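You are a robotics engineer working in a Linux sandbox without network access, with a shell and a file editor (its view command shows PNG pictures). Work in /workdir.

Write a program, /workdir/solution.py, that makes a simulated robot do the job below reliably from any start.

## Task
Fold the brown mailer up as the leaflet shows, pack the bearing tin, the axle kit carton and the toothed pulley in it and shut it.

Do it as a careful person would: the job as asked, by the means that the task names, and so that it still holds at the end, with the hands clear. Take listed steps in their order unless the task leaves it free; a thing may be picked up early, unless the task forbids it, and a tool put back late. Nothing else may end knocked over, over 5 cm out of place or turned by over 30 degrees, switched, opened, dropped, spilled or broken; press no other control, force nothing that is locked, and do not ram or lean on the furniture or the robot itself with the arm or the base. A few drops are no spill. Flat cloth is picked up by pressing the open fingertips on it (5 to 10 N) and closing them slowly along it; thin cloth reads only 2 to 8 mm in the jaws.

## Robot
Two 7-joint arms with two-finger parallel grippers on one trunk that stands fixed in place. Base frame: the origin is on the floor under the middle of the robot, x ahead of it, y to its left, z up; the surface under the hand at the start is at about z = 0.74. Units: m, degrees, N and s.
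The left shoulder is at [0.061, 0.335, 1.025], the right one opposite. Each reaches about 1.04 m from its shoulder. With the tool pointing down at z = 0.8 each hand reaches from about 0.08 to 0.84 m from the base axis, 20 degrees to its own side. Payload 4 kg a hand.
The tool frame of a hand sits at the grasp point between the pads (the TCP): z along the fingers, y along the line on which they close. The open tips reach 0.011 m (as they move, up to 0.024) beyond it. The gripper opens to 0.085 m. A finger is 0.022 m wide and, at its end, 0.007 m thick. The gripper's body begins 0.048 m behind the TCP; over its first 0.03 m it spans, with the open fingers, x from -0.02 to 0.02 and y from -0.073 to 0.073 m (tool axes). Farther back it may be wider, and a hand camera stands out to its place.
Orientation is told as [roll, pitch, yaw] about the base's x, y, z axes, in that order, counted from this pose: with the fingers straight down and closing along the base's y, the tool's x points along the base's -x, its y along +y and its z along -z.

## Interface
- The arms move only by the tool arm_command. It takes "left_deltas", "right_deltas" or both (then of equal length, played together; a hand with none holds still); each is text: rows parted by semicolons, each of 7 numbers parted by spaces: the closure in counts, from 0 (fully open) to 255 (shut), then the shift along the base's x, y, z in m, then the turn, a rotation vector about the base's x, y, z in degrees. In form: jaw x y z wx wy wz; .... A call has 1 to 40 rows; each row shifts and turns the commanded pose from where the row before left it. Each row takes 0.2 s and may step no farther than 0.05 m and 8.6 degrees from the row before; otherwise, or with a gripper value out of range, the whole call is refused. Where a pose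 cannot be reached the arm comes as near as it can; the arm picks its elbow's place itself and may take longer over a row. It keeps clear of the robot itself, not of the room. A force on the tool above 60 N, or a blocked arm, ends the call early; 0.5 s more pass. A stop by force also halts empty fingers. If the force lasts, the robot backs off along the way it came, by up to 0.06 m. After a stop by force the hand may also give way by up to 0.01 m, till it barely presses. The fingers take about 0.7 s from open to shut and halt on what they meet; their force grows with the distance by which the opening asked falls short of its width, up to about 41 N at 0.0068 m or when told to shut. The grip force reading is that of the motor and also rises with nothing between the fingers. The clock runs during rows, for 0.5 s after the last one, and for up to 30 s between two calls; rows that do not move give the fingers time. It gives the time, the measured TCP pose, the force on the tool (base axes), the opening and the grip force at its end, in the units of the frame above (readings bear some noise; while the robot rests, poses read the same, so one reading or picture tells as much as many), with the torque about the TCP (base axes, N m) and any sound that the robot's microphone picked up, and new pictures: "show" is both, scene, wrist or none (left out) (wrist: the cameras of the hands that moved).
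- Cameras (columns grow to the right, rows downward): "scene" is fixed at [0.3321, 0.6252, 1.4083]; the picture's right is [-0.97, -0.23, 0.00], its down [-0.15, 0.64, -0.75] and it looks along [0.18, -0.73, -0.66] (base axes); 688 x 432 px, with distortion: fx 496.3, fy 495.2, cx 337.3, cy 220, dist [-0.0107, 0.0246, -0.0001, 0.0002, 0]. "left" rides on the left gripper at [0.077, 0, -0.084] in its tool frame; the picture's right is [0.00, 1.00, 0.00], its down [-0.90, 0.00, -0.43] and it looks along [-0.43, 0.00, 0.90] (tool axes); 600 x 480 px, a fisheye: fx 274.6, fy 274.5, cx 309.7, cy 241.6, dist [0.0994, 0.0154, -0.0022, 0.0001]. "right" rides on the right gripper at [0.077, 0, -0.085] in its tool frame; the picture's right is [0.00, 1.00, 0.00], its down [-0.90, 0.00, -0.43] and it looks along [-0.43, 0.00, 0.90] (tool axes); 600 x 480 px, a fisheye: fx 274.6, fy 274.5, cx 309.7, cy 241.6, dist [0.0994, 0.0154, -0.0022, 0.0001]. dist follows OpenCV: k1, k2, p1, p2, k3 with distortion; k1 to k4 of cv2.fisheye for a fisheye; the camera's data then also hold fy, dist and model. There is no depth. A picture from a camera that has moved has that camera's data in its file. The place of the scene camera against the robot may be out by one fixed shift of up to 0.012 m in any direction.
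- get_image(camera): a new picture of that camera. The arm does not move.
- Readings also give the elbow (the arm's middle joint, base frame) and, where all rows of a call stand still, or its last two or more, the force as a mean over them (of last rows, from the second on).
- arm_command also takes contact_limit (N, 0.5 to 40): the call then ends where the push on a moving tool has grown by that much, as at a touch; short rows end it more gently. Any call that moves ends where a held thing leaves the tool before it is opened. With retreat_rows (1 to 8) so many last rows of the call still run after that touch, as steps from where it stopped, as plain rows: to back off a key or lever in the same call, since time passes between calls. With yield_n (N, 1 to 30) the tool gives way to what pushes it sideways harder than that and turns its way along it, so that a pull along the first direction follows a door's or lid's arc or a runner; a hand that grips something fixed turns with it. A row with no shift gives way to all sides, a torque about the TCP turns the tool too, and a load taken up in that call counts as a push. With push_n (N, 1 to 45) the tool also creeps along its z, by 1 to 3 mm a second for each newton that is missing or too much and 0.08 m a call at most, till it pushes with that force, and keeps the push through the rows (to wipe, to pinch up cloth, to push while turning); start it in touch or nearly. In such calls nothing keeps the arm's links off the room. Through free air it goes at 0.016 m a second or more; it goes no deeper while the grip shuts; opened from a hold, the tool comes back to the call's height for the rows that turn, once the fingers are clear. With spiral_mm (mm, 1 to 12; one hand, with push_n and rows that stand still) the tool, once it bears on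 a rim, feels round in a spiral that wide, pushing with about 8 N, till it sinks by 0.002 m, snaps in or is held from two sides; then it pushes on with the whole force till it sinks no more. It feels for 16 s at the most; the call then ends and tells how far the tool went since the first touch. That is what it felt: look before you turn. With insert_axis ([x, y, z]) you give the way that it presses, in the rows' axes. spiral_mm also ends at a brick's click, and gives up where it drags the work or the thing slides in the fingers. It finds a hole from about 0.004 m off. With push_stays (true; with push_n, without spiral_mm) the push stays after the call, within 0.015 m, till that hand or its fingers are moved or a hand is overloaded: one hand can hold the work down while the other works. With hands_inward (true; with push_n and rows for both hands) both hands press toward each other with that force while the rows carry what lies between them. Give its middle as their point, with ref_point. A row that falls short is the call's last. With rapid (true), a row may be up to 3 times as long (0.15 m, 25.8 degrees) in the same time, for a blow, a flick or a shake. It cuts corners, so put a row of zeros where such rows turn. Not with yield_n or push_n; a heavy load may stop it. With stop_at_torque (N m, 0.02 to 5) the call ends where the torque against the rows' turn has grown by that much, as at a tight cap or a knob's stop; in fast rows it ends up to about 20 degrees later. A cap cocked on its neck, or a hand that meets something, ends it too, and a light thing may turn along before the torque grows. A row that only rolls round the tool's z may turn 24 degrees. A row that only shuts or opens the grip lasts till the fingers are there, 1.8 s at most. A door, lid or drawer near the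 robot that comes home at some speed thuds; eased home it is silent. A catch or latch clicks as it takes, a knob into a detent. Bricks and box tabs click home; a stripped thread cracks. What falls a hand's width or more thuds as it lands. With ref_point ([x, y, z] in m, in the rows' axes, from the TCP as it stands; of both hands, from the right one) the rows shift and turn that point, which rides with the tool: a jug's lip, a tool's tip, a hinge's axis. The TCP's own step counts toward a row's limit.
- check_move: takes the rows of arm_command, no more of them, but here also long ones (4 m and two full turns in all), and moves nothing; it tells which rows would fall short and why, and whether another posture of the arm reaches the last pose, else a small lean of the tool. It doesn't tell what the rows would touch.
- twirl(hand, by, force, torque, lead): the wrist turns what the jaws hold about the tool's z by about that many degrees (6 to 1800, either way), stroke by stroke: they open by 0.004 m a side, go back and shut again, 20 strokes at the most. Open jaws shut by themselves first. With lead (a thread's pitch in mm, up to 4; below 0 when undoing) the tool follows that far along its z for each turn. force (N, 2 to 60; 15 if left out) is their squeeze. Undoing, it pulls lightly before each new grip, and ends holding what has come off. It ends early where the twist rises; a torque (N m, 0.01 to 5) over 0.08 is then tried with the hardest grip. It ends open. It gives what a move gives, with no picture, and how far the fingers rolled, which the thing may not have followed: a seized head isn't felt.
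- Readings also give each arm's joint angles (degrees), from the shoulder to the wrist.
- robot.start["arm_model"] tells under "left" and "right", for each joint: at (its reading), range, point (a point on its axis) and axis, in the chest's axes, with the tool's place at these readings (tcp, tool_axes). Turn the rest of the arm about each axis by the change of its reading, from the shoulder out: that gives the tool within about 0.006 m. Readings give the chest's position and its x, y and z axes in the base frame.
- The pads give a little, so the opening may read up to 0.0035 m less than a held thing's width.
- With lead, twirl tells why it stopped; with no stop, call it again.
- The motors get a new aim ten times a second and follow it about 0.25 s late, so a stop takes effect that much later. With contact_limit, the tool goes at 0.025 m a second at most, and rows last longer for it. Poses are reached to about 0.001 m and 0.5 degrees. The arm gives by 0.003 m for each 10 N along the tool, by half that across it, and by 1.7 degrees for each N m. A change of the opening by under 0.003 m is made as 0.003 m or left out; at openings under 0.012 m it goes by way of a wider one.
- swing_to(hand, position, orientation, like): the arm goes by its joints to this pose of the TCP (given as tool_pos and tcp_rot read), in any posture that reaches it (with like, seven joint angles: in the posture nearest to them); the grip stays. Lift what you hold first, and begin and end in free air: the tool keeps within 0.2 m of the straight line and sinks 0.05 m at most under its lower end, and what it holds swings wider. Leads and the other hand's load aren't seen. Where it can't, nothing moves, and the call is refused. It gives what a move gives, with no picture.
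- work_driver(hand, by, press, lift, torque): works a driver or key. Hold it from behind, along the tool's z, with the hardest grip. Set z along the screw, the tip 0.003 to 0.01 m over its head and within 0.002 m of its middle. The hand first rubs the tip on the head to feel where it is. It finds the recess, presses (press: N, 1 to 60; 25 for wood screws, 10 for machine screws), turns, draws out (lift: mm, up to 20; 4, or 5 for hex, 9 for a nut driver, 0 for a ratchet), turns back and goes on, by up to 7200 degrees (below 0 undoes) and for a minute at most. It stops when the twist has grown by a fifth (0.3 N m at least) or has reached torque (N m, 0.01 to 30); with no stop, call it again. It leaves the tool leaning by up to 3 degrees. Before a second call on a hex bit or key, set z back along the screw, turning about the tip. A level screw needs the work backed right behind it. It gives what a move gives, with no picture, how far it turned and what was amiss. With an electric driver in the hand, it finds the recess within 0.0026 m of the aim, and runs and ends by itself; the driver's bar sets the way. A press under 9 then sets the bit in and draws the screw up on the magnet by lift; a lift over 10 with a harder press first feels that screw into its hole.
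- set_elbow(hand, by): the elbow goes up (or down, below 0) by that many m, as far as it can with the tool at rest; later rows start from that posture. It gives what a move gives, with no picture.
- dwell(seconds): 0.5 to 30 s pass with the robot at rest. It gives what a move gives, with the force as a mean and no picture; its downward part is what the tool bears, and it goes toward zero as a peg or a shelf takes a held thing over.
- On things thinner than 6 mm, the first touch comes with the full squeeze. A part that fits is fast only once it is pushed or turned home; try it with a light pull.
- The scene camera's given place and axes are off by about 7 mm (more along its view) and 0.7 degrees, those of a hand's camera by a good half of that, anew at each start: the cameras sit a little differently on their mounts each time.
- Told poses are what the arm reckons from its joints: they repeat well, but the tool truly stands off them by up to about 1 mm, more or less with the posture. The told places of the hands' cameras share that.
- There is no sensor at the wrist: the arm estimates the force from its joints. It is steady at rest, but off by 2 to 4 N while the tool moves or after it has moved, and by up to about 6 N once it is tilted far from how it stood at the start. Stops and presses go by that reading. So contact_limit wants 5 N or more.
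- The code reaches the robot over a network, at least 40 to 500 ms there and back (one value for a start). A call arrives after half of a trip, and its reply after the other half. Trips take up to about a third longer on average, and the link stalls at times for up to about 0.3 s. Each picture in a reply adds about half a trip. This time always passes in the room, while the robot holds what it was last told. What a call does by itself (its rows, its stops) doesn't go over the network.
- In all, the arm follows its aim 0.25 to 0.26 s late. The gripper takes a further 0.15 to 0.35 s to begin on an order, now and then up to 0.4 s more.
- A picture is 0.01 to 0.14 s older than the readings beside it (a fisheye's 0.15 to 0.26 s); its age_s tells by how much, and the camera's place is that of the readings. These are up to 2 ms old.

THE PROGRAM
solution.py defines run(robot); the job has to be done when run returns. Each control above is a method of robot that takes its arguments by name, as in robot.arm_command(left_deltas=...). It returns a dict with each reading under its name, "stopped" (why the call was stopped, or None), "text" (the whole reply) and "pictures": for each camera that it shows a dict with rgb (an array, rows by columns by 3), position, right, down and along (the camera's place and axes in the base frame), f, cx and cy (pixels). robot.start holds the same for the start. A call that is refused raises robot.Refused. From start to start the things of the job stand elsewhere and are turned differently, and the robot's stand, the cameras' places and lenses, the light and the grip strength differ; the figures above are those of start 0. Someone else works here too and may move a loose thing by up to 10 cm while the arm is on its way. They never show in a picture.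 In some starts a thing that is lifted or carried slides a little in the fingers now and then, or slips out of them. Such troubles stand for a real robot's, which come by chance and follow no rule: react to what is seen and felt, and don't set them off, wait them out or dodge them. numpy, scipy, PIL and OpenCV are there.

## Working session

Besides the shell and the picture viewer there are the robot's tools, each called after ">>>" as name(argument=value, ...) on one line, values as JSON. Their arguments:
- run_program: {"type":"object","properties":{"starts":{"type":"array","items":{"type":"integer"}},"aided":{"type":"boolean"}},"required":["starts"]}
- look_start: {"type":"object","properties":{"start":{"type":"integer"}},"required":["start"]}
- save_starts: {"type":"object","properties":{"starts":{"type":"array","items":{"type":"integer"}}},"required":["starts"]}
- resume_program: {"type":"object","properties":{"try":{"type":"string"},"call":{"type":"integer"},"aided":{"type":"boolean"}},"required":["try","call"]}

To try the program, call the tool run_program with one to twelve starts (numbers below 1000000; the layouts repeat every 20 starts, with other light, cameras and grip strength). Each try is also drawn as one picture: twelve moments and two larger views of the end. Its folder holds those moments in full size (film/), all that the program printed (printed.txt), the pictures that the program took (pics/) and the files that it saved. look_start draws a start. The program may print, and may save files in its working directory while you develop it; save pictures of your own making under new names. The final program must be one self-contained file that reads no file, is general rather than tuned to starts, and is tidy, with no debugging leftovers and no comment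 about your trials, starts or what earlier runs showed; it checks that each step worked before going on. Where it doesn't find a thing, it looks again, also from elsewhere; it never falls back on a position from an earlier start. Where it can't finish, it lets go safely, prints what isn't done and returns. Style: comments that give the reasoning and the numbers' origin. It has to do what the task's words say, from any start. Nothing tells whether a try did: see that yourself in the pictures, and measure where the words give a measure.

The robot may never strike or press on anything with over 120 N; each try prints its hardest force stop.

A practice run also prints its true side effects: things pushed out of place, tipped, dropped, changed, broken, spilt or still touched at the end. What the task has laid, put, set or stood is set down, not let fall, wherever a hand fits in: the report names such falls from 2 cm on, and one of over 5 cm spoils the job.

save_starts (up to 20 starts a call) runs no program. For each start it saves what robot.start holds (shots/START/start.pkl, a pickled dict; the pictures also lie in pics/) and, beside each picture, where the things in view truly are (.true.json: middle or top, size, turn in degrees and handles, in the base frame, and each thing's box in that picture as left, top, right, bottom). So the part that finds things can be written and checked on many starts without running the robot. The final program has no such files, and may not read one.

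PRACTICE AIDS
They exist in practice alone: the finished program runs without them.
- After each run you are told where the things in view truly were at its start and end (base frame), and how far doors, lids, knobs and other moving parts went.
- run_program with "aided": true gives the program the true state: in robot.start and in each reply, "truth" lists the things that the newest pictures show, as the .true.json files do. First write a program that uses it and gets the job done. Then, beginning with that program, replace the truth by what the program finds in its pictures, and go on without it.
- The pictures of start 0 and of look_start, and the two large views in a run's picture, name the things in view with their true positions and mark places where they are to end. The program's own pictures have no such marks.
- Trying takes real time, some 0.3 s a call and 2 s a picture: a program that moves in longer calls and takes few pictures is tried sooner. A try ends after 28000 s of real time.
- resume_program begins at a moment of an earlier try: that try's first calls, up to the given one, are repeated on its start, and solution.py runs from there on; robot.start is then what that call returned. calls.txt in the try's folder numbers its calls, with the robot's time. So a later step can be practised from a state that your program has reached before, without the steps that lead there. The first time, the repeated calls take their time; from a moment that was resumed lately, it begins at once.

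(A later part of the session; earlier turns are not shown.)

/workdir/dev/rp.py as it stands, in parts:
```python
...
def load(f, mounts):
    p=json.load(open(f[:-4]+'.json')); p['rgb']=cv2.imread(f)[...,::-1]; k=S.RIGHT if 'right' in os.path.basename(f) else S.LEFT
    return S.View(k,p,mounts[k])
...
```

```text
start 99: the program ran to its end; ended at 958 s after 359 calls; force stops 0; side effects: none; picture: runs/053_start99/film.png
truly, at the start (base frame, m): brown mailer middle [0.47, -0.15, 0.741], turned 42.0 degrees; bearing tin middle [0.448, 0.204, 0.748], turned -69.0 degrees; brown mailer inside top [0.467, -0.147, 0.743], turned 42.0 degrees; axle kit carton middle [0.411, -0.405, 0.748], turned -150.0 degrees; toothed pulley middle [0.521, -0.416, 0.748], turned -103.0 degrees; brown mailer lid middle [0.35, -0.015, 0.741], turned to -0.0 degrees (shut 90.0, open 0.0); brown mailer right lid wing middle [0.427, 0.053, 0.741], turned to 0.0 degrees (shut 90.0, open 0.0); brown mailer tuck flap middle [0.293, 0.049, 0.741], turned to -0.0 degrees (shut 90.0, open 0.0); brown mailer back wall middle [0.409, -0.081, 0.741], turned to -0.0 degrees (shut 90.0, open 0.0); brown mailer right back ear middle [0.493, -0.009, 0.741], turned to 0.0 degrees (shut 90.0, open 0.0); brown mailer left lid wing middle [0.273, -0.083, 0.741], turned to 0.0 degrees (shut 90.0, open 0.0); brown mailer left front ear middle [0.447, -0.29, 0.741], turned to -0.0 degrees (shut 90.0, open 0.0); brown mailer left back ear middle [0.328, -0.156, 0.741], turned to 0.0 degrees (shut 90.0, open 0.0); brown mailer right outer wall middle [0.562, -0.068, 0.741], turned to -0.0 degrees (shut 90.0, open 0.0); brown mailer left inner wall middle [0.322, -0.281, 0.741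], turned to 0.0 degrees (shut 90.0, open 0.0); brown mailer left wall top middle [0.35, -0.256, 0.741], turned to 0.0 degrees (shut 90.0, open 0.0)
truly, at the end (base frame, m): brown mailer left wall top middle [0.461, 0.071, 0.81], turned to 90.9 degrees (shut 90.0, open 0.0); brown mailer right wall top middle [0.45, -0.099, 0.811], turned to 90.1 degrees (shut 90.0, open 0.0); brown mailer left outer wall middle [0.461, 0.075, 0.776], turned to 89.6 degrees (shut 90.0, open 0.0); brown mailer right outer wall middle [0.449, -0.102, 0.776], turned to 89.6 degrees (shut 90.0, open 0.0); brown mailer left lid wing middle [0.462, 0.063, 0.783], turned to 91.0 degrees (shut 90.0, open 0.0); brown mailer left inner wall middle [0.461, 0.068, 0.776], turned to 88.6 degrees (shut 90.0, open 0.0); brown mailer right lid wing middle [0.452, -0.09, 0.783], turned to 91.4 degrees (shut 90.0, open 0.0); brown mailer right inner wall middle [0.45, -0.095, 0.777], turned to 89.3 degrees (shut 90.0, open 0.0); brown mailer lid middle [0.456, -0.014, 0.808], turned to 91.5 degrees (shut 90.0, open 0.0); brown mailer front wall middle [0.399, -0.01, 0.776], turned to 89.4 degrees (shut 90.0, open 0.0); brown mailer back wall middle [0.511, -0.017, 0.776], turned to 90.9 degrees (shut 90.0, open 0.0)
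truly, parts that move: brown mailer lid turns from 90 (shut) to 0 (open) degrees: -0 at the start, -0.8 to 91.5 on the way, 91.5 at the end; brown mailer right lid wing turns from 90 (shut) to 0 (open) degrees: 0 at the start, 0 to 154.7 on the way, 91.4 at the end; brown mailer tuck flap turns from 90 (shut) to 0 (open) degrees: -0 at the start, -0.9 to 118.8 on the way, 88.1 at the end; brown mailer back wall turns from 90 (shut) to 0 (open) degrees: -0 at the start, -0 to 144.8 on the way, 90.9 at the end; brown mailer right back ear turns from 90 (shut) to 0 (open) degrees: 0 at the start, -25.7 to 157.4 on the way, 89.5 at the end; brown mailer left lid wing turns from 90 (shut) to 0 (open) degrees: 0 at the start, 0 to 154.1 on the way, 91 at the end; brown mailer left front ear turns from 90 (shut) to 0 (open) degrees: -0 at the start, -17.8 to 165.8 on the way, 89.7 at the end; brown mailer left back ear turns from 90 (shut) to 0 (open) degrees: 0 at the start, -19.5 to 162.3 on the way, 89.7 at the end
The mailer is folded, packed and shut.

start 100: the program ran to its end; ended at 873 s after 348 calls; force stops 0; side effects: none; picture: runs/053_start100/film.png
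truly, at the start (base frame, m): brown mailer middle [0.5, -0.044, 0.741], turned -119.0 degrees; bearing tin middle [0.429, 0.243, 0.748], turned -124.0 degrees; brown mailer inside top [0.503, -0.046, 0.743], turned -119.0 degrees; axle kit carton middle [0.413, -0.395, 0.748], turned -99.0 degrees; toothed pulley middle [0.521, -0.379, 0.748], turned -81.0 degrees; brown mailer right lid wing middle [0.606, -0.222, 0.741], turned to 0.0 degrees (shut 90.0, open 0.0); brown mailer right back ear middle [0.523, -0.184, 0.741], turned to 0.0 degrees (shut 90.0, open 0.0); brown mailer right inner wall middle [0.402, -0.216, 0.741], turned to 0.0 degrees (shut 90.0, open 0.0); brown mailer left front ear middle [0.476, 0.096, 0.741], turned to -0.0 degrees (shut 90.0, open 0.0); brown mailer right wall top middle [0.42, -0.184, 0.741], turned to 0.0 degrees (shut 90.0, open 0.0); brown mailer right outer wall middle [0.439, -0.151, 0.741], turned to -0.0 degrees (shut 90.0, open 0.0); brown mailer front wall middle [0.421, 0.001, 0.741], turned to 0.0 degrees (shut 90.0, open 0.0); brown mailer left outer wall middle [0.56, 0.063, 0.741], turned to -0.0 degrees (shut 90.0, open 0.0); brown mailer left wall top middle [0.579, 0.096, 0.741], turned to 0.0 degrees (shut 90.0, open 0.0); brown mailer lid middle [0.657, -0.133, 0.741], turned to -0.0 degrees (shut 90.0, open 0.0); brown mailer left inner wall middle [0.597, 0.129, 0.741], turned to 0.0 degrees (shut 90.0, open 0.0)
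truly, at the end (base frame, m): brown mailer left wall top middle [0.476, 0.077, 0.81], turned to 90.7 degrees (shut 90.0, open 0.0); brown mailer right wall top middle [0.472, -0.094, 0.811], turned to 89.6 degrees (shut 90.0, open 0.0); brown mailer left outer wall middle [0.476, 0.08, 0.776], turned to 89.6 degrees (shut 90.0, open 0.0); brown mailer left inner wall middle [0.476, 0.073, 0.776], turned to 88.7 degrees (shut 90.0, open 0.0); brown mailer left lid wing middle [0.477, 0.067, 0.783], turned to 92.6 degrees (shut 90.0, open 0.0); brown mailer right outer wall middle [0.472, -0.097, 0.776], turned to 89.6 degrees (shut 90.0, open 0.0); brown mailer right lid wing middle [0.474, -0.086, 0.783], turned to 89.8 degrees (shut 90.0, open 0.0); brown mailer right inner wall middle [0.472, -0.09, 0.777], turned to 89.8 degrees (shut 90.0, open 0.0); brown mailer lid middle [0.475, -0.009, 0.808], turned to 91.4 degrees (shut 90.0, open 0.0); brown mailer front wall middle [0.417, -0.007, 0.776], turned to 89.4 degrees (shut 90.0, open 0.0); brown mailer back wall middle [0.53, -0.01, 0.776], turned to 91.0 degrees (shut 90.0, open 0.0)
truly, parts that move: brown mailer right lid wing turns from 90 (shut) to 0 (open) degrees: 0 at the start, 0 to 154.2 on the way, 89.8 at the end; brown mailer right back ear turns from 90 (shut) to 0 (open) degrees: 0 at the start, -25.1 to 158.7 on the way, 89.5 at the end; brown mailer right inner wall turns from 90 (shut) to 0 (open) degrees: 0 at the start, 0 to 113.8 on the way, 89.8 at the end; brown mailer left front ear turns from 90 (shut) to 0 (open) degrees: -0 at the start, -19.3 to 166.7 on the way, 89.8 at the end; brown mailer right wall top turns from 90 (shut) to 0 (open) degrees: 0 at the start, -0.3 to 91.5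 on the way, 89.6 at the end; brown mailer right outer wall turns from 90 (shut) to 0 (open) degrees: -0 at the start, -0 to 90.7 on the way, 89.6 at the end; brown mailer front wall turns from 90 (shut) to 0 (open) degrees: 0 at the start, -0.1 to 145 on the way, 89.4 at the end; brown mailer left outer wall turns from 90 (shut) to 0 (open) degrees: -0 at the start, -0.8 to 90.4 on the way, 89.6 at the end
The mailer is folded, packed and shut.

start 101: the program ran to its end; ended at 892 s after 362 calls; force stops 0; side effects: none; picture: runs/053_start101/film.png
truly, at the start (base frame, m): brown mailer middle [0.428, 0.007, 0.741], turned -82.0 degrees; bearing tin middle [0.405, 0.327, 0.748], turned -68.0 degrees; brown mailer inside top [0.432, 0.007, 0.743], turned -82.0 degrees; axle kit carton middle [0.383, -0.326, 0.748], turned -92.0 degrees; toothed pulley middle [0.452, -0.285, 0.748], turned -103.0 degrees; brown mailer right inner wall middle [0.454, -0.19, 0.741], turned to 0.0 degrees (shut 90.0, open 0.0); brown mailer right wall top middle [0.449, -0.153, 0.741], turned to 0.0 degrees (shut 90.0, open 0.0); brown mailer right back ear middle [0.531, -0.091, 0.741], turned to 0.0 degrees (shut 90.0, open 0.0); brown mailer right outer wall middle [0.444, -0.115, 0.741], turned to -0.0 degrees (shut 90.0, open 0.0); brown mailer right lid wing middle [0.62, -0.071, 0.741], turned to 0.0 degrees (shut 90.0, open 0.0); brown mailer left wall top middle [0.406, 0.166, 0.741], turned to 0.0 degrees (shut 90.0, open 0.0); brown mailer left inner wall middle [0.401, 0.203, 0.741], turned to 0.0 degrees (shut 90.0, open 0.0); brown mailer left outer wall middle [0.411, 0.128, 0.741], turned to -0.0 degrees (shut 90.0, open 0.0); brown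 mailer left back ear middle [0.502, 0.128, 0.741], turned to 0.0 degrees (shut 90.0, open 0.0); brown mailer right front ear middle [0.353, -0.115, 0.741], turned to -0.0 degrees (shut 90.0, open 0.0); brown mailer left front ear middle [0.324, 0.104, 0.741], turned to -0.0 degrees (shut 90.0, open 0.0)
truly, at the end (base frame, m): brown mailer left wall top middle [0.477, 0.073, 0.81], turned to 90.7 degrees (shut 90.0, open 0.0); brown mailer right wall top middle [0.474, -0.097, 0.811], turned to 89.8 degrees (shut 90.0, open 0.0); brown mailer left outer wall middle [0.477, 0.076, 0.776], turned to 89.6 degrees (shut 90.0, open 0.0); brown mailer left inner wall middle [0.477, 0.069, 0.776], turned to 88.7 degrees (shut 90.0, open 0.0); brown mailer left lid wing middle [0.479, 0.063, 0.783], turned to 92.8 degrees (shut 90.0, open 0.0); brown mailer right outer wall middle [0.474, -0.101, 0.776], turned to 89.6 degrees (shut 90.0, open 0.0); brown mailer right lid wing middle [0.476, -0.089, 0.783], turned to 90.8 degrees (shut 90.0, open 0.0); brown mailer right inner wall middle [0.474, -0.094, 0.777], turned to 89.6 degrees (shut 90.0, open 0.0); brown mailer lid middle [0.476, -0.012, 0.808], turned to 91.5 degrees (shut 90.0, open 0.0); brown mailer front wall middle [0.419, -0.011, 0.776], turned to 89.4 degrees (shut 90.0, open 0.0); brown mailer back wall middle [0.531, -0.013, 0.776], turned to 90.9 degrees (shut 90.0, open 0.0); mailer leaflet middle [0.883, 0.015, 0.873], turned -91.0 degrees
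truly, parts that move: brown mailer right inner wall turns from 90 (shut) to 0 (open) degrees: 0 at the start, 0 to 111.2 on the way, 89.6 at the end; brown mailer right wall top turns from 90 (shut) to 0 (open) degrees: 0 at the start, -0.3 to 92.1 on the way, 89.8 at the end; brown mailer right back ear turns from 90 (shut) to 0 (open) degrees: 0 at the start, -25.6 to 157.8 on the way, 89.5 at the end; brown mailer right outer wall turns from 90 (shut) to 0 (open) degrees: -0 at the start, -0 to 90.3 on the way, 89.6 at the end; brown mailer right lid wing turns from 90 (shut) to 0 (open) degrees: 0 at the start, 0 to 153.3 on the way, 90.8 at the end; brown mailer left wall top turns from 90 (shut) to 0 (open) degrees: 0 at the start, -0.4 to 99 on the way, 90.7 at the end; brown mailer left inner wall turns from 90 (shut) to 0 (open) degrees: 0 at the start, 0 to 107.6 on the way, 88.7 at the end; brown mailer left outer wall turns from 90 (shut) to 0 (open) degrees: -0 at the start, -1.2 to 90.4 on the way, 89.6 at the end
The mailer is folded, packed and shut.

start 102: the program ran to its end; ended at 892 s after 351 calls; force stops 0; side effects: none; picture: runs/053_start102/film.png
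truly, at the start (base frame, m): brown mailer middle [0.481, 0.004, 0.741], turned -150.0 degrees; bearing tin middle [0.411, 0.343, 0.748], turned -89.0 degrees; brown mailer inside top [0.483, 0.001, 0.743], turned -150.0 degrees; axle kit carton middle [0.368, -0.308, 0.748], turned 84.0 degrees; toothed pulley middle [0.45, -0.321, 0.748], turned -100.0 degrees; brown mailer right lid wing middle [0.482, -0.203, 0.741], turned to 0.0 degrees (shut 90.0, open 0.0); brown mailer left front ear middle [0.533, 0.137, 0.741], turned to -0.0 degrees (shut 90.0, open 0.0); brown mailer left outer wall middle [0.588, 0.065, 0.741], turned to -0.0 degrees (shut 90.0, open 0.0); brown mailer front wall middle [0.436, 0.083, 0.741], turned to 0.0 degrees (shut 90.0, open 0.0); brown mailer left wall top middle [0.621, 0.084, 0.741], turned to 0.0 degrees (shut 90.0, open 0.0); brown mailer right back ear middle [0.43, -0.128, 0.741], turned to 0.0 degrees (shut 90.0, open 0.0); brown mailer tuck flap middle [0.614, -0.227, 0.741], turned to -0.0 degrees (shut 90.0, open 0.0); brown mailer lid middle [0.571, -0.153, 0.741], turned to -0.0 degrees (shut 90.0, open 0.0); brown mailer left inner wall middle [0.653, 0.102, 0.741], turned to 0.0 degrees (shut 90.0, open 0.0); brown mailer back wall middle [0.527, -0.075, 0.741], turned to -0.0 degrees (shut 90.0, open 0.0); brown mailer left back ear middle [0.622, -0.019, 0.741], turned to 0.0 degrees (shut 90.0, open 0.0)
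truly, at the end (base frame, m): brown mailer left wall top middle [0.479, 0.068, 0.81], turned to 93.5 degrees (shut 90.0, open 0.0); brown mailer right wall top middle [0.477, -0.102, 0.811], turned to 89.5 degrees (shut 90.0, open 0.0); brown mailer left outer wall middle [0.479, 0.071, 0.776], turned to 89.6 degrees (shut 90.0, open 0.0); brown mailer left inner wall middle [0.479, 0.064, 0.776], turned to 85.9 degrees (shut 90.0, open 0.0); brown mailer left lid wing middle [0.481, 0.058, 0.783], turned to 93.0 degrees (shut 90.0, open 0.0); brown mailer right outer wall middle [0.477, -0.106, 0.776], turned to 89.6 degrees (shut 90.0, open 0.0); brown mailer right inner wall middle [0.477, -0.099, 0.777], turned to 89.9 degrees (shut 90.0, open 0.0); brown mailer right lid wing middle [0.479, -0.093, 0.783], turned to 92.5 degrees (shut 90.0, open 0.0); brown mailer lid middle [0.479, -0.017, 0.808], turned to 91.5 degrees (shut 90.0, open 0.0); brown mailer front wall middle [0.421, -0.017, 0.776], turned to 89.4 degrees (shut 90.0, open 0.0); brown mailer back wall middle [0.534, -0.018, 0.776], turned to 90.9 degrees (shut 90.0, open 0.0); mailer leaflet middle [0.853, 0.083, 0.873], turned -92.0 degrees
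truly, parts that move: brown mailer right lid wing turns from 90 (shut) to 0 (open) degrees: 0 at the start, 0 to 156 on the way, 92.5 at the end; brown mailer left front ear turns from 90 (shut) to 0 (open) degrees: -0 at the start, -17.7 to 167.7 on the way, 89.9 at the end; brown mailer left outer wall turns from 90 (shut) to 0 (open) degrees: -0 at the start, -2.5 to 90.4 on the way, 89.6 at the end; brown mailer front wall turns from 90 (shut) to 0 (open) degrees: 0 at the start, 0 to 90.2 on the way, 89.4 at the end; brown mailer left wall top turns from 90 (shut) to 0 (open) degrees: 0 at the start, -0.3 to 99 on the way, 93.5 at the end; brown mailer right back ear turns from 90 (shut) to 0 (open) degrees: 0 at the start, -25.6 to 158.7 on the way, 89.5 at the end; brown mailer tuck flap turns from 90 (shut) to 0 (open) degrees: -0 at the start, -0 to 120.9 on the way, 88.1 at the end; brown mailer lid turns from 90 (shut) to 0 (open) degrees: -0 at the start, -0.9 to 91.5 on the way, 91.5 at the end
The mailer is folded, packed and shut.

start 103: the program ran to its end; ended at 1011 s after 380 calls; force stops 0; side effects: none; picture: runs/053_start103/film.png
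truly, at the start (base frame, m): brown mailer middle [0.493, 0.084, 0.741], turned -62.0 degrees; bearing tin middle [0.465, 0.377, 0.748], turned -74.0 degrees; brown mailer inside top [0.496, 0.086, 0.743], turned -62.0 degrees; axle kit carton middle [0.469, -0.22, 0.748], turned -49.0 degrees; toothed pulley middle [0.568, -0.251, 0.748], turned -108.0 degrees; brown mailer right inner wall middle [0.587, -0.09, 0.741], turned to 0.0 degrees (shut 90.0, open 0.0); brown mailer right wall top middle [0.57, -0.057, 0.741], turned to 0.0 degrees (shut 90.0, open 0.0); brown mailer right front ear middle [0.467, -0.055, 0.741], turned to -0.0 degrees (shut 90.0, open 0.0); brown mailer right outer wall middle [0.551, -0.024, 0.741], turned to -0.0 degrees (shut 90.0, open 0.0); brown mailer left back ear middle [0.519, 0.224, 0.741], turned to 0.0 degrees (shut 90.0, open 0.0); brown mailer left inner wall middle [0.398, 0.259, 0.741], turned to 0.0 degrees (shut 90.0, open 0.0); brown mailer left wall top middle [0.416, 0.226, 0.741], turned to 0.0 degrees (shut 90.0, open 0.0); brown mailer left lid wing middle [0.602, 0.261, 0.741], turned to 0.0 degrees (shut 90.0, open 0.0); brown mailer left outer wall middle [0.434, 0.193, 0.741], turned to -0.0 degrees (shut 90.0, open 0.0); brown mailer right back ear middle [0.624, 0.03, 0.741], turned to 0.0 degrees (shut 90.0, open 0.0); brown mailer front wall middle [0.413, 0.041, 0.741], turned to 0.0 degrees (shut 90.0, open 0.0)
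truly, at the end (base frame, m): brown mailer middle [0.478, -0.001, 0.741], turned -95.0 degrees; brown mailer left wall top middle [0.485, 0.084, 0.81], turned to 90.7 degrees (shut 90.0, open 0.0); brown mailer right wall top middle [0.472, -0.086, 0.811], turned to 90.3 degrees (shut 90.0, open 0.0); brown mailer left outer wall middle [0.485, 0.087, 0.776], turned to 89.6 degrees (shut 90.0, open 0.0); brown mailer right outer wall middle [0.471, -0.089, 0.776], turned to 89.6 degrees (shut 90.0, open 0.0); brown mailer left inner wall middle [0.485, 0.08, 0.776], turned to 88.7 degrees (shut 90.0, open 0.0); brown mailer left lid wing middle [0.486, 0.075, 0.783], turned to 92.3 degrees (shut 90.0, open 0.0); brown mailer right inner wall middle [0.472, -0.082, 0.777], turned to 89.1 degrees (shut 90.0, open 0.0); brown mailer right lid wing middle [0.474, -0.077, 0.783], turned to 92.3 degrees (shut 90.0, open 0.0); brown mailer lid middle [0.479, -0.001, 0.808], turned to 91.5 degrees (shut 90.0, open 0.0); brown mailer front wall middle [0.422, 0.004, 0.776], turned to 89.4 degrees (shut 90.0, open 0.0); brown mailer back wall middle [0.534, -0.005, 0.776], turned to 90.9 degrees (shut 90.0, open 0.0)
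truly, parts that move: brown mailer right inner wall turns from 90 (shut) to 0 (open) degrees: 0 at the start, 0 to 113.3 on the way, 89.1 at the end; brown mailer right wall top turns from 90 (shut) to 0 (open) degrees: 0 at the start, -0.3 to 92 on the way, 90.3 at the end; brown mailer right front ear turns from 90 (shut) to 0 (open) degrees: -0 at the start, -25.3 to 164.8 on the way, 89.5 at the end; brown mailer right outer wall turns from 90 (shut) to 0 (open) degrees: -0 at the start, -0 to 90.6 on the way, 89.6 at the end; brown mailer left back ear turns from 90 (shut) to 0 (open) degrees: 0 at the start, -19 to 160.9 on the way, 89.7 at the end; brown mailer left inner wall turns from 90 (shut) to 0 (open) degrees: 0 at the start, 0 to 108.9 on the way, 88.7 at the end; brown mailer left wall top turns from 90 (shut) to 0 (open) degrees: 0 at the start, -0.4 to 98.7 on the way, 90.7 at the end; brown mailer left lid wing turns from 90 (shut) to 0 (open) degrees: 0 at the start, 0 to 155.4 on the way, 92.3 at the end
The mailer is folded, packed and shut.

start 104: the program ran to its end; ended at 925 s after 357 calls; force stops 0; side effects: none; picture: runs/053_start104/film.png
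truly, at the start (base frame, m): brown mailer middle [0.435, 0.016, 0.741], turned -5.0 degrees; bearing tin middle [0.354, 0.375, 0.748], turned -66.0 degrees; brown mailer inside top [0.435, 0.02, 0.743], turned -5.0 degrees; axle kit carton middle [0.318, -0.217, 0.748], turned 109.0 degrees; toothed pulley middle [0.406, -0.261, 0.748], turned -117.0 degrees; brown mailer right lid wing middle [0.552, 0.187, 0.741], turned to 0.0 degrees (shut 90.0, open 0.0); brown mailer tuck flap middle [0.456, 0.281, 0.741], turned to -0.0 degrees (shut 90.0, open 0.0); brown mailer lid middle [0.45, 0.196, 0.741], turned to -0.0 degrees (shut 90.0, open 0.0); brown mailer right back ear middle [0.552, 0.096, 0.741], turned to 0.0 degrees (shut 90.0, open 0.0); brown mailer back wall middle [0.442, 0.107, 0.741], turned to -0.0 degrees (shut 90.0, open 0.0); brown mailer left lid wing middle [0.347, 0.204, 0.741], turned to 0.0 degrees (shut 90.0, open 0.0); brown mailer right front ear middle [0.538, -0.083, 0.741], turned to -0.0 degrees (shut 90.0, open 0.0); brown mailer front wall middle [0.428, -0.075, 0.741], turned to 0.0 degrees (shut 90.0, open 0.0); brown mailer left back ear middle [0.333, 0.114, 0.741], turned to 0.0 degrees (shut 90.0, open 0.0); brown mailer right outer wall middle [0.558, 0.006, 0.741], turned to -0.0 degrees (shut 90.0, open 0.0); brown mailer right wall top middle [0.595, 0.003, 0.741], turned to 0.0 degrees (shut 90.0, open 0.0)
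truly, at the end (base frame, m): brown mailer left wall top middle [0.472, 0.077, 0.81], turned to 90.9 degrees (shut 90.0, open 0.0); brown mailer right wall top middle [0.468, -0.093, 0.811], turned to 89.4 degrees (shut 90.0, open 0.0); brown mailer left outer wall middle [0.472, 0.08, 0.776], turned to 89.6 degrees (shut 90.0, open 0.0); brown mailer right outer wall middle [0.468, -0.097, 0.776], turned to 89.6 degrees (shut 90.0, open 0.0); brown mailer left inner wall middle [0.472, 0.073, 0.776], turned to 88.5 degrees (shut 90.0, open 0.0); brown mailer left lid wing middle [0.474, 0.068, 0.783], turned to 92.4 degrees (shut 90.0, open 0.0); brown mailer right lid wing middle [0.47, -0.085, 0.783], turned to 91.6 degrees (shut 90.0, open 0.0); brown mailer right inner wall middle [0.468, -0.09, 0.777], turned to 90.0 degrees (shut 90.0, open 0.0); brown mailer lid middle [0.47, -0.008, 0.808], turned to 91.5 degrees (shut 90.0, open 0.0); brown mailer front wall middle [0.413, -0.007, 0.776], turned to 89.4 degrees (shut 90.0, open 0.0); brown mailer back wall middle [0.526, -0.01, 0.776], turned to 90.9 degrees (shut 90.0, open 0.0); mailer leaflet middle [0.832, 0.111, 0.873], turned -100.0 degrees
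truly, parts that move: brown mailer right lid wing turns from 90 (shut) to 0 (open) degrees: 0 at the start, 0 to 154.6 on the way, 91.6 at the end; brown mailer tuck flap turns from 90 (shut) to 0 (open) degrees: -0 at the start, -1.7 to 119.9 on the way, 88.1 at the end; brown mailer lid turns from 90 (shut) to 0 (open) degrees: -0 at the start, -1 to 91.5 on the way, 91.5 at the end; brown mailer right back ear turns from 90 (shut) to 0 (open) degrees: 0 at the start, -25.5 to 158.9 on the way, 89.5 at the end; brown mailer back wall turns from 90 (shut) to 0 (open) degrees: -0 at the start, -0 to 144 on the way, 90.9 at the end; brown mailer left lid wing turns from 90 (shut) to 0 (open) degrees: 0 at the start, 0 to 155.6 on the way, 92.4 at the end; brown mailer right front ear turns from 90 (shut) to 0 (open) degrees: -0 at the start, -25.3 to 162.5 on the way, 89.5 at the end; brown mailer front wall turns from 90 (shut) to 0 (open) degrees: 0 at the start, 0 to 144.2 on the way, 89.4 at the end
The mailer is folded, packed and shut.

start 105: the program ran to its end; ended at 939 s after 359 calls; force stops 0; side effects: none; picture: runs/053_start105/film.png
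truly, at the start (base frame, m): brown mailer middle [0.524, 0.109, 0.741], turned -156.0 degrees; bearing tin middle [0.456, 0.397, 0.748], turned -64.0 degrees; brown mailer inside top [0.526, 0.105, 0.743], turned -156.0 degrees; axle kit carton middle [0.396, -0.254, 0.748], turned 134.0 degrees; toothed pulley middle [0.505, -0.194, 0.748], turned -82.0 degrees; brown mailer front wall middle [0.487, 0.192, 0.741], turned to 0.0 degrees (shut 90.0, open 0.0); brown mailer left front ear middle [0.588, 0.236, 0.741], turned to -0.0 degrees (shut 90.0, open 0.0); brown mailer right lid wing middle [0.504, -0.098, 0.741], turned to 0.0 degrees (shut 90.0, open 0.0); brown mailer right front ear middle [0.387, 0.146, 0.741], turned to -0.0 degrees (shut 90.0, open 0.0); brown mailer right back ear middle [0.46, -0.018, 0.741], turned to 0.0 degrees (shut 90.0, open 0.0); brown mailer left outer wall middle [0.637, 0.159, 0.741], turned to -0.0 degrees (shut 90.0, open 0.0); brown mailer left wall top middle [0.671, 0.175, 0.741], turned to 0.0 degrees (shut 90.0, open 0.0); brown mailer lid middle [0.598, -0.056, 0.741], turned to -0.0 degrees (shut 90.0, open 0.0); brown mailer right outer wall middle [0.412, 0.059, 0.741], turned to -0.0 degrees (shut 90.0, open 0.0); brown mailer right wall top middle [0.377, 0.043, 0.741], turned to 0.0 degrees (shut 90.0, open 0.0); brown mailer right inner wall middle [0.343, 0.028, 0.741], turned to 0.0 degrees (shut 90.0, open 0.0)
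truly, at the end (base frame, m): brown mailer left wall top middle [0.476, 0.064, 0.81], turned to 93.3 degrees (shut 90.0, open 0.0); brown mailer right wall top middle [0.482, -0.106, 0.81], turned to 90.5 degrees (shut 90.0, open 0.0); brown mailer left outer wall middle [0.476, 0.067, 0.776], turned to 89.6 degrees (shut 90.0, open 0.0); brown mailer left lid wing middle [0.478, 0.056, 0.783], turned to 89.2 degrees (shut 90.0, open 0.0); brown mailer left inner wall middle [0.476, 0.06, 0.776], turned to 86.1 degrees (shut 90.0, open 0.0); brown mailer right outer wall middle [0.482, -0.11, 0.776], turned to 89.6 degrees (shut 90.0, open 0.0); brown mailer right inner wall middle [0.482, -0.103, 0.776], turned to 88.9 degrees (shut 90.0, open 0.0); brown mailer right lid wing middle [0.483, -0.097, 0.783], turned to 92.3 degrees (shut 90.0, open 0.0); brown mailer lid middle [0.479, -0.021, 0.808], turned to 91.5 degrees (shut 90.0, open 0.0); brown mailer front wall middle [0.422, -0.023, 0.776], turned to 89.4 degrees (shut 90.0, open 0.0); brown mailer back wall middle [0.535, -0.019, 0.776], turned to 90.9 degrees (shut 90.0, open 0.0)
truly, parts that move: brown mailer front wall turns from 90 (shut) to 0 (open) degrees: 0 at the start, 0 to 144.5 on the way, 89.4 at the end; brown mailer left front ear turns from 90 (shut) to 0 (open) degrees: -0 at the start, -18.2 to 165.4 on the way, 89.7 at the end; brown mailer right lid wing turns from 90 (shut) to 0 (open) degrees: 0 at the start, 0 to 155.9 on the way, 92.3 at the end; brown mailer right front ear turns from 90 (shut) to 0 (open) degrees: -0 at the start, -25.3 to 163.9 on the way, 89.5 at the end; brown mailer right back ear turns from 90 (shut) to 0 (open) degrees: 0 at the start, -25.9 to 159.6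 on the way, 89.5 at the end; brown mailer left outer wall turns from 90 (shut) to 0 (open) degrees: -0 at the start, -2 to 90.4 on the way, 89.6 at the end; brown mailer left wall top turns from 90 (shut) to 0 (open) degrees: 0 at the start, -0.4 to 98.6 on the way, 93.3 at the end; brown mailer lid turns from 90 (shut) to 0 (open) degrees: -0 at the start, -1 to 91.5 on the way, 91.5 at the end
Beginning a step again: the left hand came down -12 mm off the card.
The mailer is folded, packed and shut.

start 106: the program ran to its end; ended at 937 s after 340 calls; force stops 0; side effects: none; picture: runs/053_start106/film.png
truly, at the start (base frame, m): brown mailer middle [0.514, -0.091, 0.741], turned -119.0 degrees; bearing tin middle [0.473, 0.263, 0.748], turned -96.0 degrees; brown mailer inside top [0.517, -0.093, 0.743], turned -119.0 degrees; axle kit carton middle [0.485, -0.393, 0.748], turned 66.0 degrees; toothed pulley middle [0.585, -0.37, 0.748], turned -58.0 degrees; brown mailer left front ear middle [0.489, 0.049, 0.741], turned to -0.0 degrees (shut 90.0, open 0.0); brown mailer front wall middle [0.434, -0.047, 0.741], turned to 0.0 degrees (shut 90.0, open 0.0); brown mailer left outer wall middle [0.574, 0.016, 0.741], turned to -0.0 degrees (shut 90.0, open 0.0); brown mailer left wall top middle [0.592, 0.049, 0.741], turned to 0.0 degrees (shut 90.0, open 0.0); brown mailer left inner wall middle [0.611, 0.082, 0.741], turned to 0.0 degrees (shut 90.0, open 0.0); brown mailer right inner wall middle [0.417, -0.264, 0.741], turned to 0.0 degrees (shut 90.0, open 0.0); brown mailer right front ear middle [0.381, -0.143, 0.741], turned to -0.0 degrees (shut 90.0, open 0.0); brown mailer left back ear middle [0.646, -0.039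, 0.741], turned to 0.0 degrees (shut 90.0, open 0.0); brown mailer right wall top middle [0.435, -0.231, 0.741], turned to 0.0 degrees (shut 90.0, open 0.0); brown mailer right outer wall middle [0.453, -0.198, 0.741], turned to -0.0 degrees (shut 90.0, open 0.0); brown mailer back wall middle [0.593, -0.136, 0.741], turned to -0.0 degrees (shut 90.0, open 0.0)
truly, at the end (base frame, m): brown mailer left wall top middle [0.476, 0.077, 0.81], turned to 90.8 degrees (shut 90.0, open 0.0); brown mailer right wall top middle [0.473, -0.093, 0.811], turned to 90.0 degrees (shut 90.0, open 0.0); brown mailer left outer wall middle [0.476, 0.081, 0.776], turned to 89.6 degrees (shut 90.0, open 0.0); brown mailer left inner wall middle [0.476, 0.074, 0.776], turned to 88.6 degrees (shut 90.0, open 0.0); brown mailer left lid wing middle [0.477, 0.068, 0.783], turned to 92.5 degrees (shut 90.0, open 0.0); brown mailer right outer wall middle [0.473, -0.096, 0.776], turned to 89.6 degrees (shut 90.0, open 0.0); brown mailer right inner wall middle [0.473, -0.089, 0.777], turned to 89.4 degrees (shut 90.0, open 0.0); brown mailer right lid wing middle [0.475, -0.084, 0.783], turned to 92.4 degrees (shut 90.0, open 0.0); brown mailer lid middle [0.475, -0.008, 0.808], turned to 91.5 degrees (shut 90.0, open 0.0); brown mailer front wall middle [0.418, -0.007, 0.776], turned to 89.4 degrees (shut 90.0, open 0.0); brown mailer back wall middle [0.53, -0.009, 0.776], turned to 90.9 degrees (shut 90.0, open 0.0)
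truly, parts that move: brown mailer left front ear turns from 90 (shut) to 0 (open) degrees: -0 at the start, -17.7 to 167.1 on the way, 89.7 at the end; brown mailer front wall turns from 90 (shut) to 0 (open) degrees: 0 at the start, 0 to 144.4 on the way, 89.4 at the end; brown mailer left outer wall turns from 90 (shut) to 0 (open) degrees: -0 at the start, -2.5 to 90.4 on the way, 89.6 at the end; brown mailer left wall top turns from 90 (shut) to 0 (open) degrees: 0 at the start, -0.3 to 98.9 on the way, 90.8 at the end; brown mailer left inner wall turns from 90 (shut) to 0 (open) degrees: 0 at the start, 0 to 108.5 on the way, 88.6 at the end; brown mailer right inner wall turns from 90 (shut) to 0 (open) degrees: 0 at the start, 0 to 112.8 on the way, 89.4 at the end; brown mailer right front ear turns from 90 (shut) to 0 (open) degrees: -0 at the start, -25.7 to 164.5 on the way, 89.5 at the end; brown mailer left back ear turns from 90 (shut) to 0 (open) degrees: 0 at the start, -18.5 to 162.3 on the way, 89.7 at the end
The mailer is folded, packed and shut.

start 107: the program ran to its end; ended at 897 s after 365 calls; force stops 0; side effects: none; picture: runs/053_start107/film.png
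truly, at the start (base frame, m): brown mailer middle [0.452, 0.142, 0.741], turned -68.0 degrees; bearing tin middle [0.41, 0.4, 0.748], turned -59.0 degrees; brown mailer inside top [0.456, 0.144, 0.743], turned -68.0 degrees; axle kit carton middle [0.356, -0.185, 0.748], turned -6.0 degrees; toothed pulley middle [0.479, -0.206, 0.748], turned -67.0 degrees; brown mailer left back ear middle [0.494, 0.278, 0.741], turned to 0.0 degrees (shut 90.0, open 0.0); brown mailer left lid wing middle [0.581, 0.305, 0.741], turned to 0.0 degrees (shut 90.0, open 0.0); brown mailer left inner wall middle [0.378, 0.326, 0.741], turned to 0.0 degrees (shut 90.0, open 0.0); brown mailer left wall top middle [0.392, 0.292, 0.741], turned to 0.0 degrees (shut 90.0, open 0.0); brown mailer left outer wall middle [0.406, 0.256, 0.741], turned to 0.0 degrees (shut 90.0, open 0.0); brown mailer back wall middle [0.536, 0.177, 0.741], turned to -0.0 degrees (shut 90.0, open 0.0); brown mailer lid middle [0.619, 0.21, 0.741], turned to -0.0 degrees (shut 90.0, open 0.0); brown mailer right inner wall middle [0.526, -0.041, 0.741], turned to 0.0 degrees (shut 90.0, open 0.0); brown mailer right front ear middle [0.41, 0.007, 0.741], turned to -0.0 degrees (shut 90.0, open 0.0); brown mailer right wall top middle [0.512, -0.007, 0.741], turned to 0.0 degrees (shut 90.0, open 0.0); brown mailer right outer wall middle [0.498, 0.028, 0.741], turned to -0.0 degrees (shut 90.0, open 0.0)
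truly, at the end (base frame, m): brown mailer left wall top middle [0.475, 0.078, 0.81], turned to 90.9 degrees (shut 90.0, open 0.0); brown mailer right wall top middle [0.466, -0.092, 0.811], turned to 88.7 degrees (shut 90.0, open 0.0); brown mailer left outer wall middle [0.475, 0.082, 0.776], turned to 89.6 degrees (shut 90.0, open 0.0); brown mailer left lid wing middle [0.477, 0.07, 0.783], turned to 90.1 degrees (shut 90.0, open 0.0); brown mailer left inner wall middle [0.475, 0.074, 0.776], turned to 88.5 degrees (shut 90.0, open 0.0); brown mailer right outer wall middle [0.466, -0.095, 0.776], turned to 89.6 degrees (shut 90.0, open 0.0); brown mailer right inner wall middle [0.466, -0.088, 0.777], turned to 90.7 degrees (shut 90.0, open 0.0); brown mailer right lid wing middle [0.468, -0.083, 0.783], turned to 92.0 degrees (shut 90.0, open 0.0); brown mailer lid middle [0.471, -0.007, 0.808], turned to 91.5 degrees (shut 90.0, open 0.0); brown mailer front wall middle [0.414, -0.004, 0.776], turned to 89.4 degrees (shut 90.0, open 0.0); brown mailer back wall middle [0.526, -0.01, 0.776], turned to 90.9 degrees (shut 90.0, open 0.0); mailer leaflet middle [0.852, 0.153, 0.873], turned -89.0 degrees
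truly, parts that move: brown mailer left back ear turns from 90 (shut) to 0 (open) degrees: 0 at the start, -19.9 to 163 on the way, 89.7 at the end; brown mailer left lid wing turns from 90 (shut) to 0 (open) degrees: 0 at the start, 0 to 153.2 on the way, 90.1 at the end; brown mailer left inner wall turns from 90 (shut) to 0 (open) degrees: 0 at the start, 0 to 108.7 on the way, 88.5 at the end; brown mailer left wall top turns from 90 (shut) to 0 (open) degrees: 0 at the start, -0.4 to 98.8 on the way, 90.9 at the end; brown mailer left outer wall turns from 90 (shut) to 0 (open) degrees: 0 at the start, -1.6 to 90.4 on the way, 89.6 at the end; brown mailer back wall turns from 90 (shut) to 0 (open) degrees: -0 at the start, -0.1 to 144.9 on the way, 90.9 at the end; brown mailer lid turns from 90 (shut) to 0 (open) degrees: -0 at the start, -1.1 to 91.5 on the way, 91.5 at the end; brown mailer right inner wall turns from 90 (shut) to 0 (open) degrees: 0 at the start, 0 to 113 on the way, 90.7 at the end
The mailer is folded, packed and shut.
```

```bash
cd /workdir; python - <<'EOF'
import glob,json,cv2,numpy as np,os
ims=[]
for n in range(96,108):
    run='runs/053_start%d'%n
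    fs=[f for f in sorted(glob.glob(run+'/pics/*.png')) if 'scene' not in f]
    top=[f for f in fs[30:] for p in [json.load(open(f[:-4]+'.json'))] if abs(p['position'][1])<0.06 and p['along'][2]<-0.9]
    im=cv2.imread(top[-1])[60:400,110:510].copy(); cv2.putText(im,'%d (%d looks)'%(n,len(top)),(5,22),0,.7,(0,0,255),2); ims.append(im)
cv2.imwrite('/tmp/a.png',np.vstack([np.hstack(ims[i:i+4]) for i in (0,4,8)]))
EOF
ls runs/053_start102 runs/053_start102/film; OMP_NUM_THREADS=1 python dev/replay.py runs/053_start102 runs/053_start105; head -22 runs/053_start102/replay.txt; tail -14 runs/053_start105/replay.txt
```

```text
runs/053_start102:
calls.txt
film
film.png
pics
printed.txt
solution.py

runs/053_start102/film:
00_0s.png
01_26s.png
02_69s.png
03_94s.png
04_145s.png
05_208s.png
06_272s.png
07_391s.png
08_496s.png
09_615s.png
10_845s.png
11_892s.png
runs/053_start102 57 The mailer is folded, packed and shut.
runs/053_start105 57 The mailer is folded, packed and shut.
042 square_up<run 0.3% (481 3 -150)
050 square_up<run 0.1% (434 -2 -91)
052 get_ready<raise_wall 0.1% (434 -2 -91) BW=-0 RBE=0 LBE=-1
057 hold_down<take_ear 0.1% (434 -2 -91)
061 take_ear<raise_wall 0.1% (434 -3 -91)
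083 raise_wall<run 0.1% (434 -5 -91)
088 raise_wall<run 0.0% (471 0 -90) BW=85 RBE=-1 LBE=-8
091 get_ready<raise_wall 0.1% (471 0 -90) FW=-1 RFE=2 LFE=0
095 hold_down<take_ear 0.5% (470 1 -90)
100 take_ear<raise_wall 0.6% (470 1 -90)
120 raise_wall<run 0.4% (471 -2 -91)
128 raise_wall<run 0.0% (472 -1 -91) FW=87 RFE=2 LFE=-7
132 get_ready<fold_ears 0.0% (472 -1 -91) BW=82 FW=87 RBE=-1 RFE=2
135 hold_down<fold_ears 0.0% (472 -0 -91)
139 fold_ears<run 0.2% (473 -1 -91) BW=83
148 fold_ear<fold_ears 0.4% (473 -2 -91) BW=64 RBE=94
150 fold_ears<run 0.4% (473 -2 -91) FW=87
159 fold_ear<fold_ears 0.4% (473 -2 -91) FW=70 RFE=95
163 get_ready<fold_ears 0.2% (473 -2 -91) BW=64 FW=70 LBE=-9 LFE=-7
167 hold_down<fold_ears 0.0% (473 -2 -91)
171 fold_ears<run 0.3% (474 -0 -91) BW=64
179 fold_ear<fold_ears 0.2% (473 0 -91) BW=62 LBE=97
345 fold_wing<run 0.0% (474 3 -90) lid=2
354 fold_wing<run 0.0% (473 2 -90) lid=-1 RLW=91
356 get_ready<fold_wing 0.0% (473 2 -90) lid=-1 LLW=-0
359 hold_side<fold_wing 0.0% (473 2 -90)
361 fold_wing<run 0.0% (473 1 -90) lid=0
370 fold_wing<run 0.0% (474 2 -90) lid=-2 LLW=82
372 get_ready<shut 0.0% (474 1 -90) lid=-2
375 hold_down<tuck_in 0.0% (475 3 -90)
381 tuck_in<shut 0.0% (476 -14 -88) lid=-2 TF=70
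   (jump 1)
   (jump 3)
400 tuck_in<shut 0.0% (478 -22 -88) lid=84
408 press_lid<shut 0.0% (478 -21 -88) lid=90
The mailer is folded, packed and shut.
```

View /tmp/a.png

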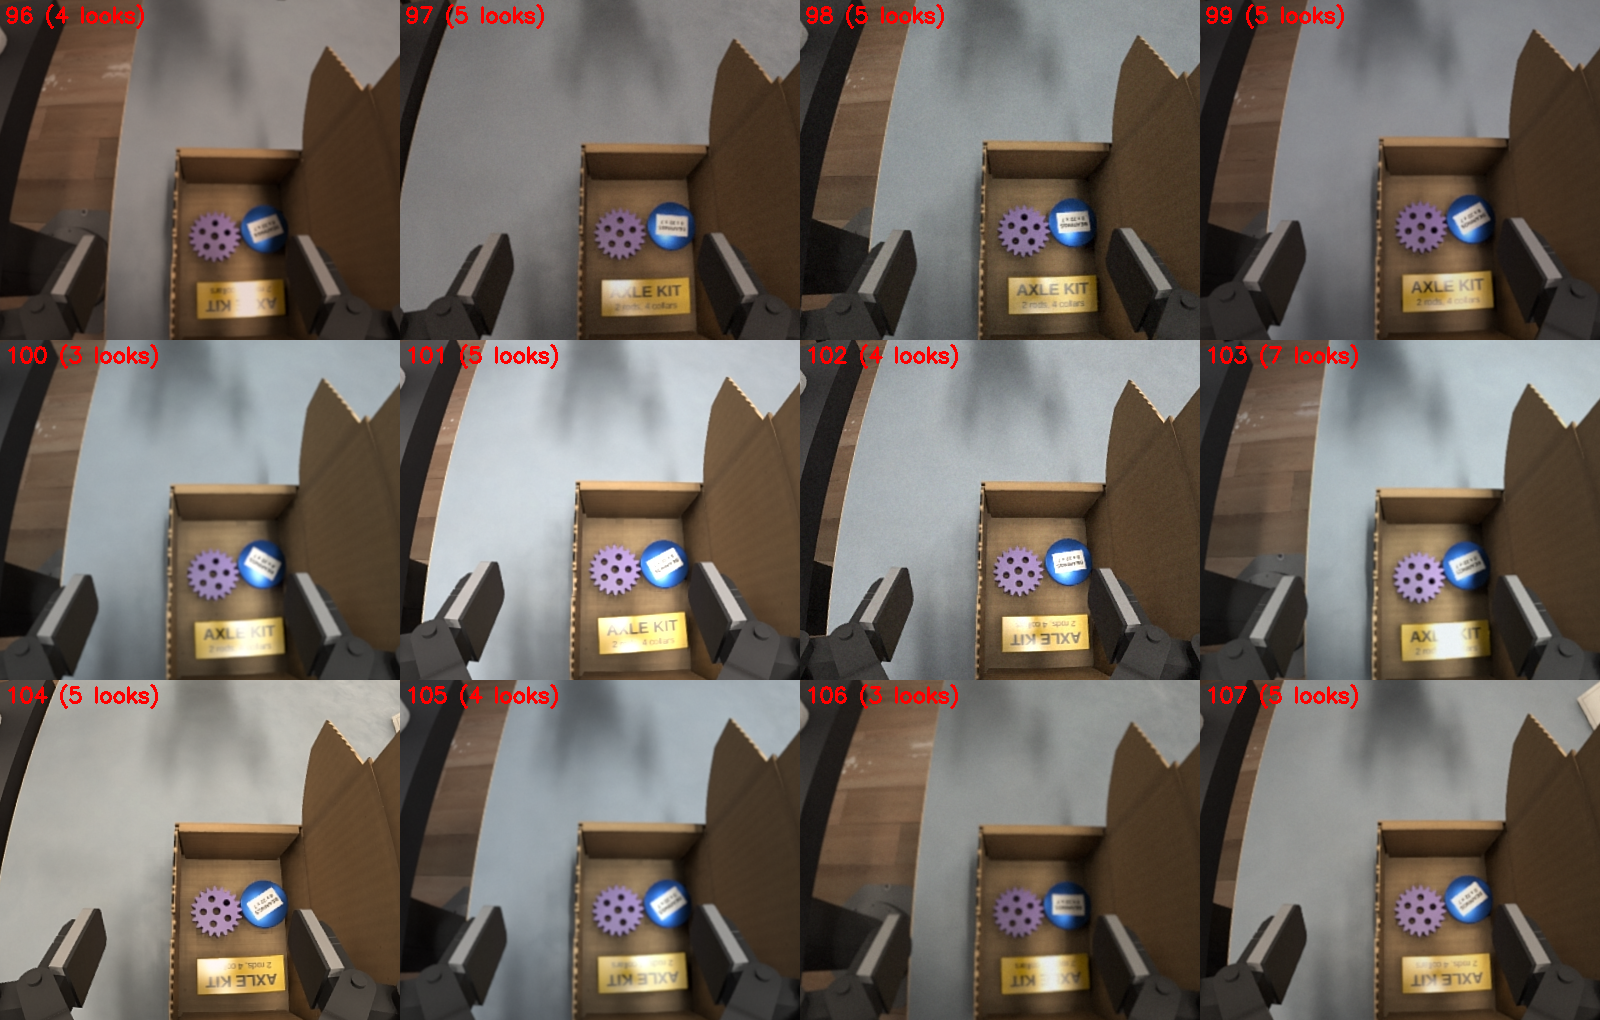

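View /workdir/runs/053_start102/film.png

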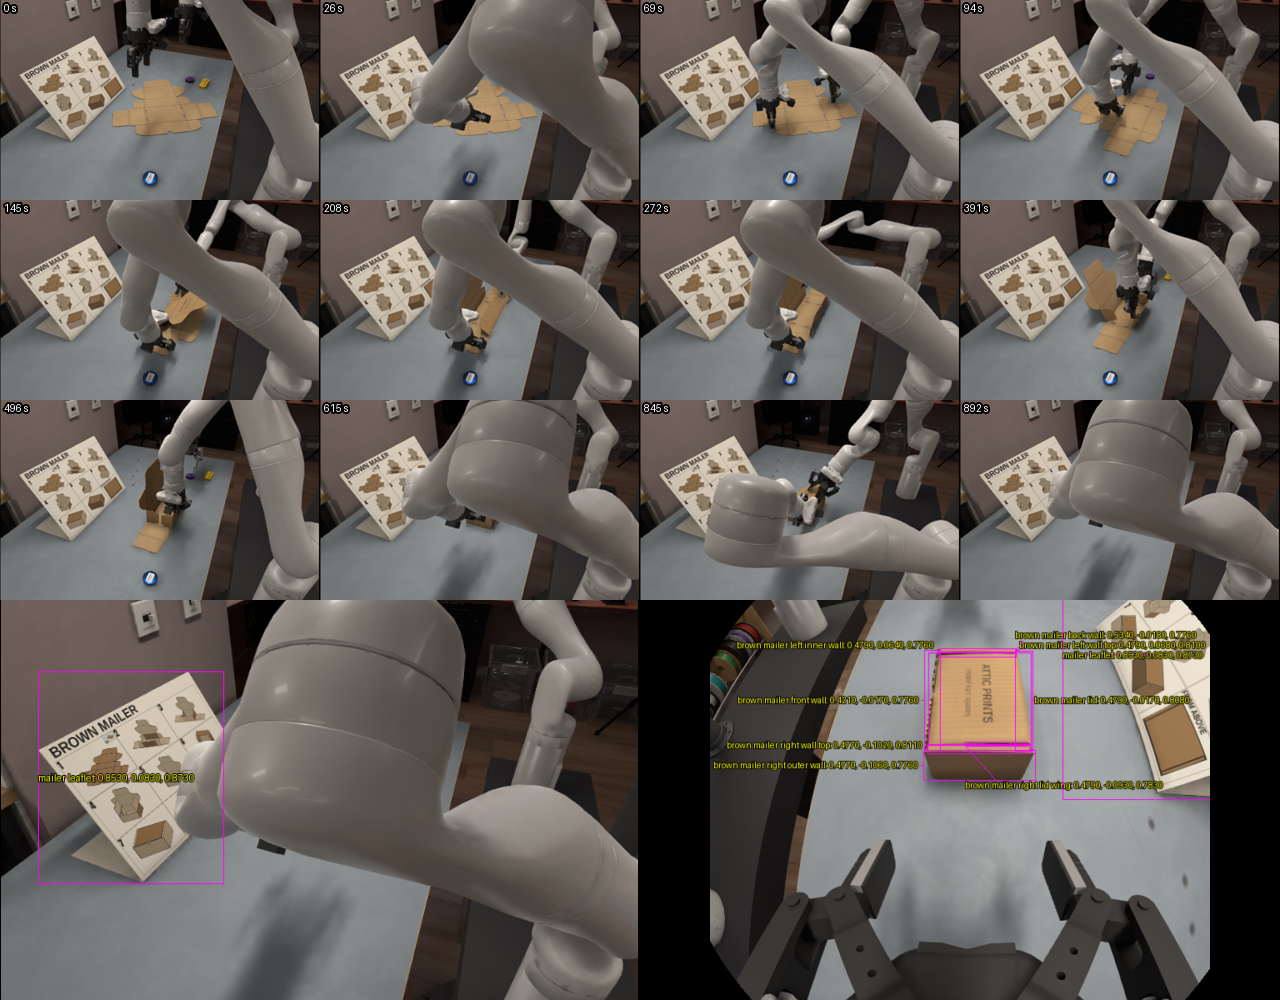

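```bash
cd /workdir; tail -62 runs/053_start105/calls.txt | cut -c1-170 | head -34; ls runs/053_start105/pics | tail -42 | tr '\n' ' '; cat dev/sh.py
```

```text
298 766.0 s arm_command
299 766.2 s get_image
300 772.8 s arm_command
301 775.6 s arm_command
302 784.3 s dwell
303 788.4 s arm_command
304 790.9 s arm_command
305 792.6 s arm_command
306 797.1 s arm_command
307 797.3 s get_image
308 797.7 s get_image
309 799.9 s get_image
310 800.3 s get_image
311 805.9 s arm_command
312 806.1 s get_image
313 809.9 s arm_command
314 810.1 s get_image
315 816.7 s arm_command
316 820.0 s arm_command
317 828.7 s dwell
318 833.4 s arm_command
319 836.0 s arm_command
320 838.4 s arm_command
321 842.9 s arm_command
322 843.1 s get_image
323 843.5 s get_image
324 845.8 s get_image
325 846.1 s get_image
326 852.5 s arm_command
327 852.7 s get_image
328 853.1 s get_image
329 855.1 s arm_command
330 856.8 s arm_command
331 858.7 s arm_command
356_right.json 356_right.png 357_left.json 357_left.png 359_left.json 359_left.png 361_left.json 361_left.png 370_right.json 370_right.png 371_left.json 371_left.png 372_right.json 372_right.png 373_left.json 373_left.png 375_right.json 375_right.png 376_left.json 376_left.png 381_right.json 381_right.png 382_left.json 382_left.png 384_right.json 384_right.png 385_left.json 385_left.png 389_right.json 389_right.png 398_right.json 398_right.png 399_left.json 399_left.png 400_right.json 400_right.png 401_left.json 401_left.png 408_right.json 408_right.png 409_left.json 409_left.png import sys,cv2,numpy as np
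# sheet out.png cols scale files...
out,cols,sc=sys.argv[1],int(sys.argv[2]),float(sys.argv[3]); ims=[]
for f in sys.argv[4:]:
    crop=None
    if '@' in f: f,c=f.split('@'); crop=list(map(int,c.split(',')))
    im=cv2.imread(f)
    if crop: im=im[crop[1]:crop[3],crop[0]:crop[2]]
    W=int(600*sc);H=int(480*sc); s=min(W/im.shape[1],H/im.shape[0]); im=cv2.resize(im,None,fx=s,fy=s,interpolation=cv2.INTER_CUBIC if s>1 else cv2.INTER_AREA)
    c=np.zeros((H,W,3),np.uint8); c[:im.shape[0],:im.shape[1]]=im[:H,:W]; cv2.putText(c,f.split('/')[-1][:-4],(4,16),0,.5,(0,255,255),1); ims.append(c)
while len(ims)%cols: ims.append(np.zeros_like(ims[0]))
cv2.imwrite(out,np.vstack([np.hstack(ims[i:i+cols]) for i in range(0,len(ims),cols)]))
```

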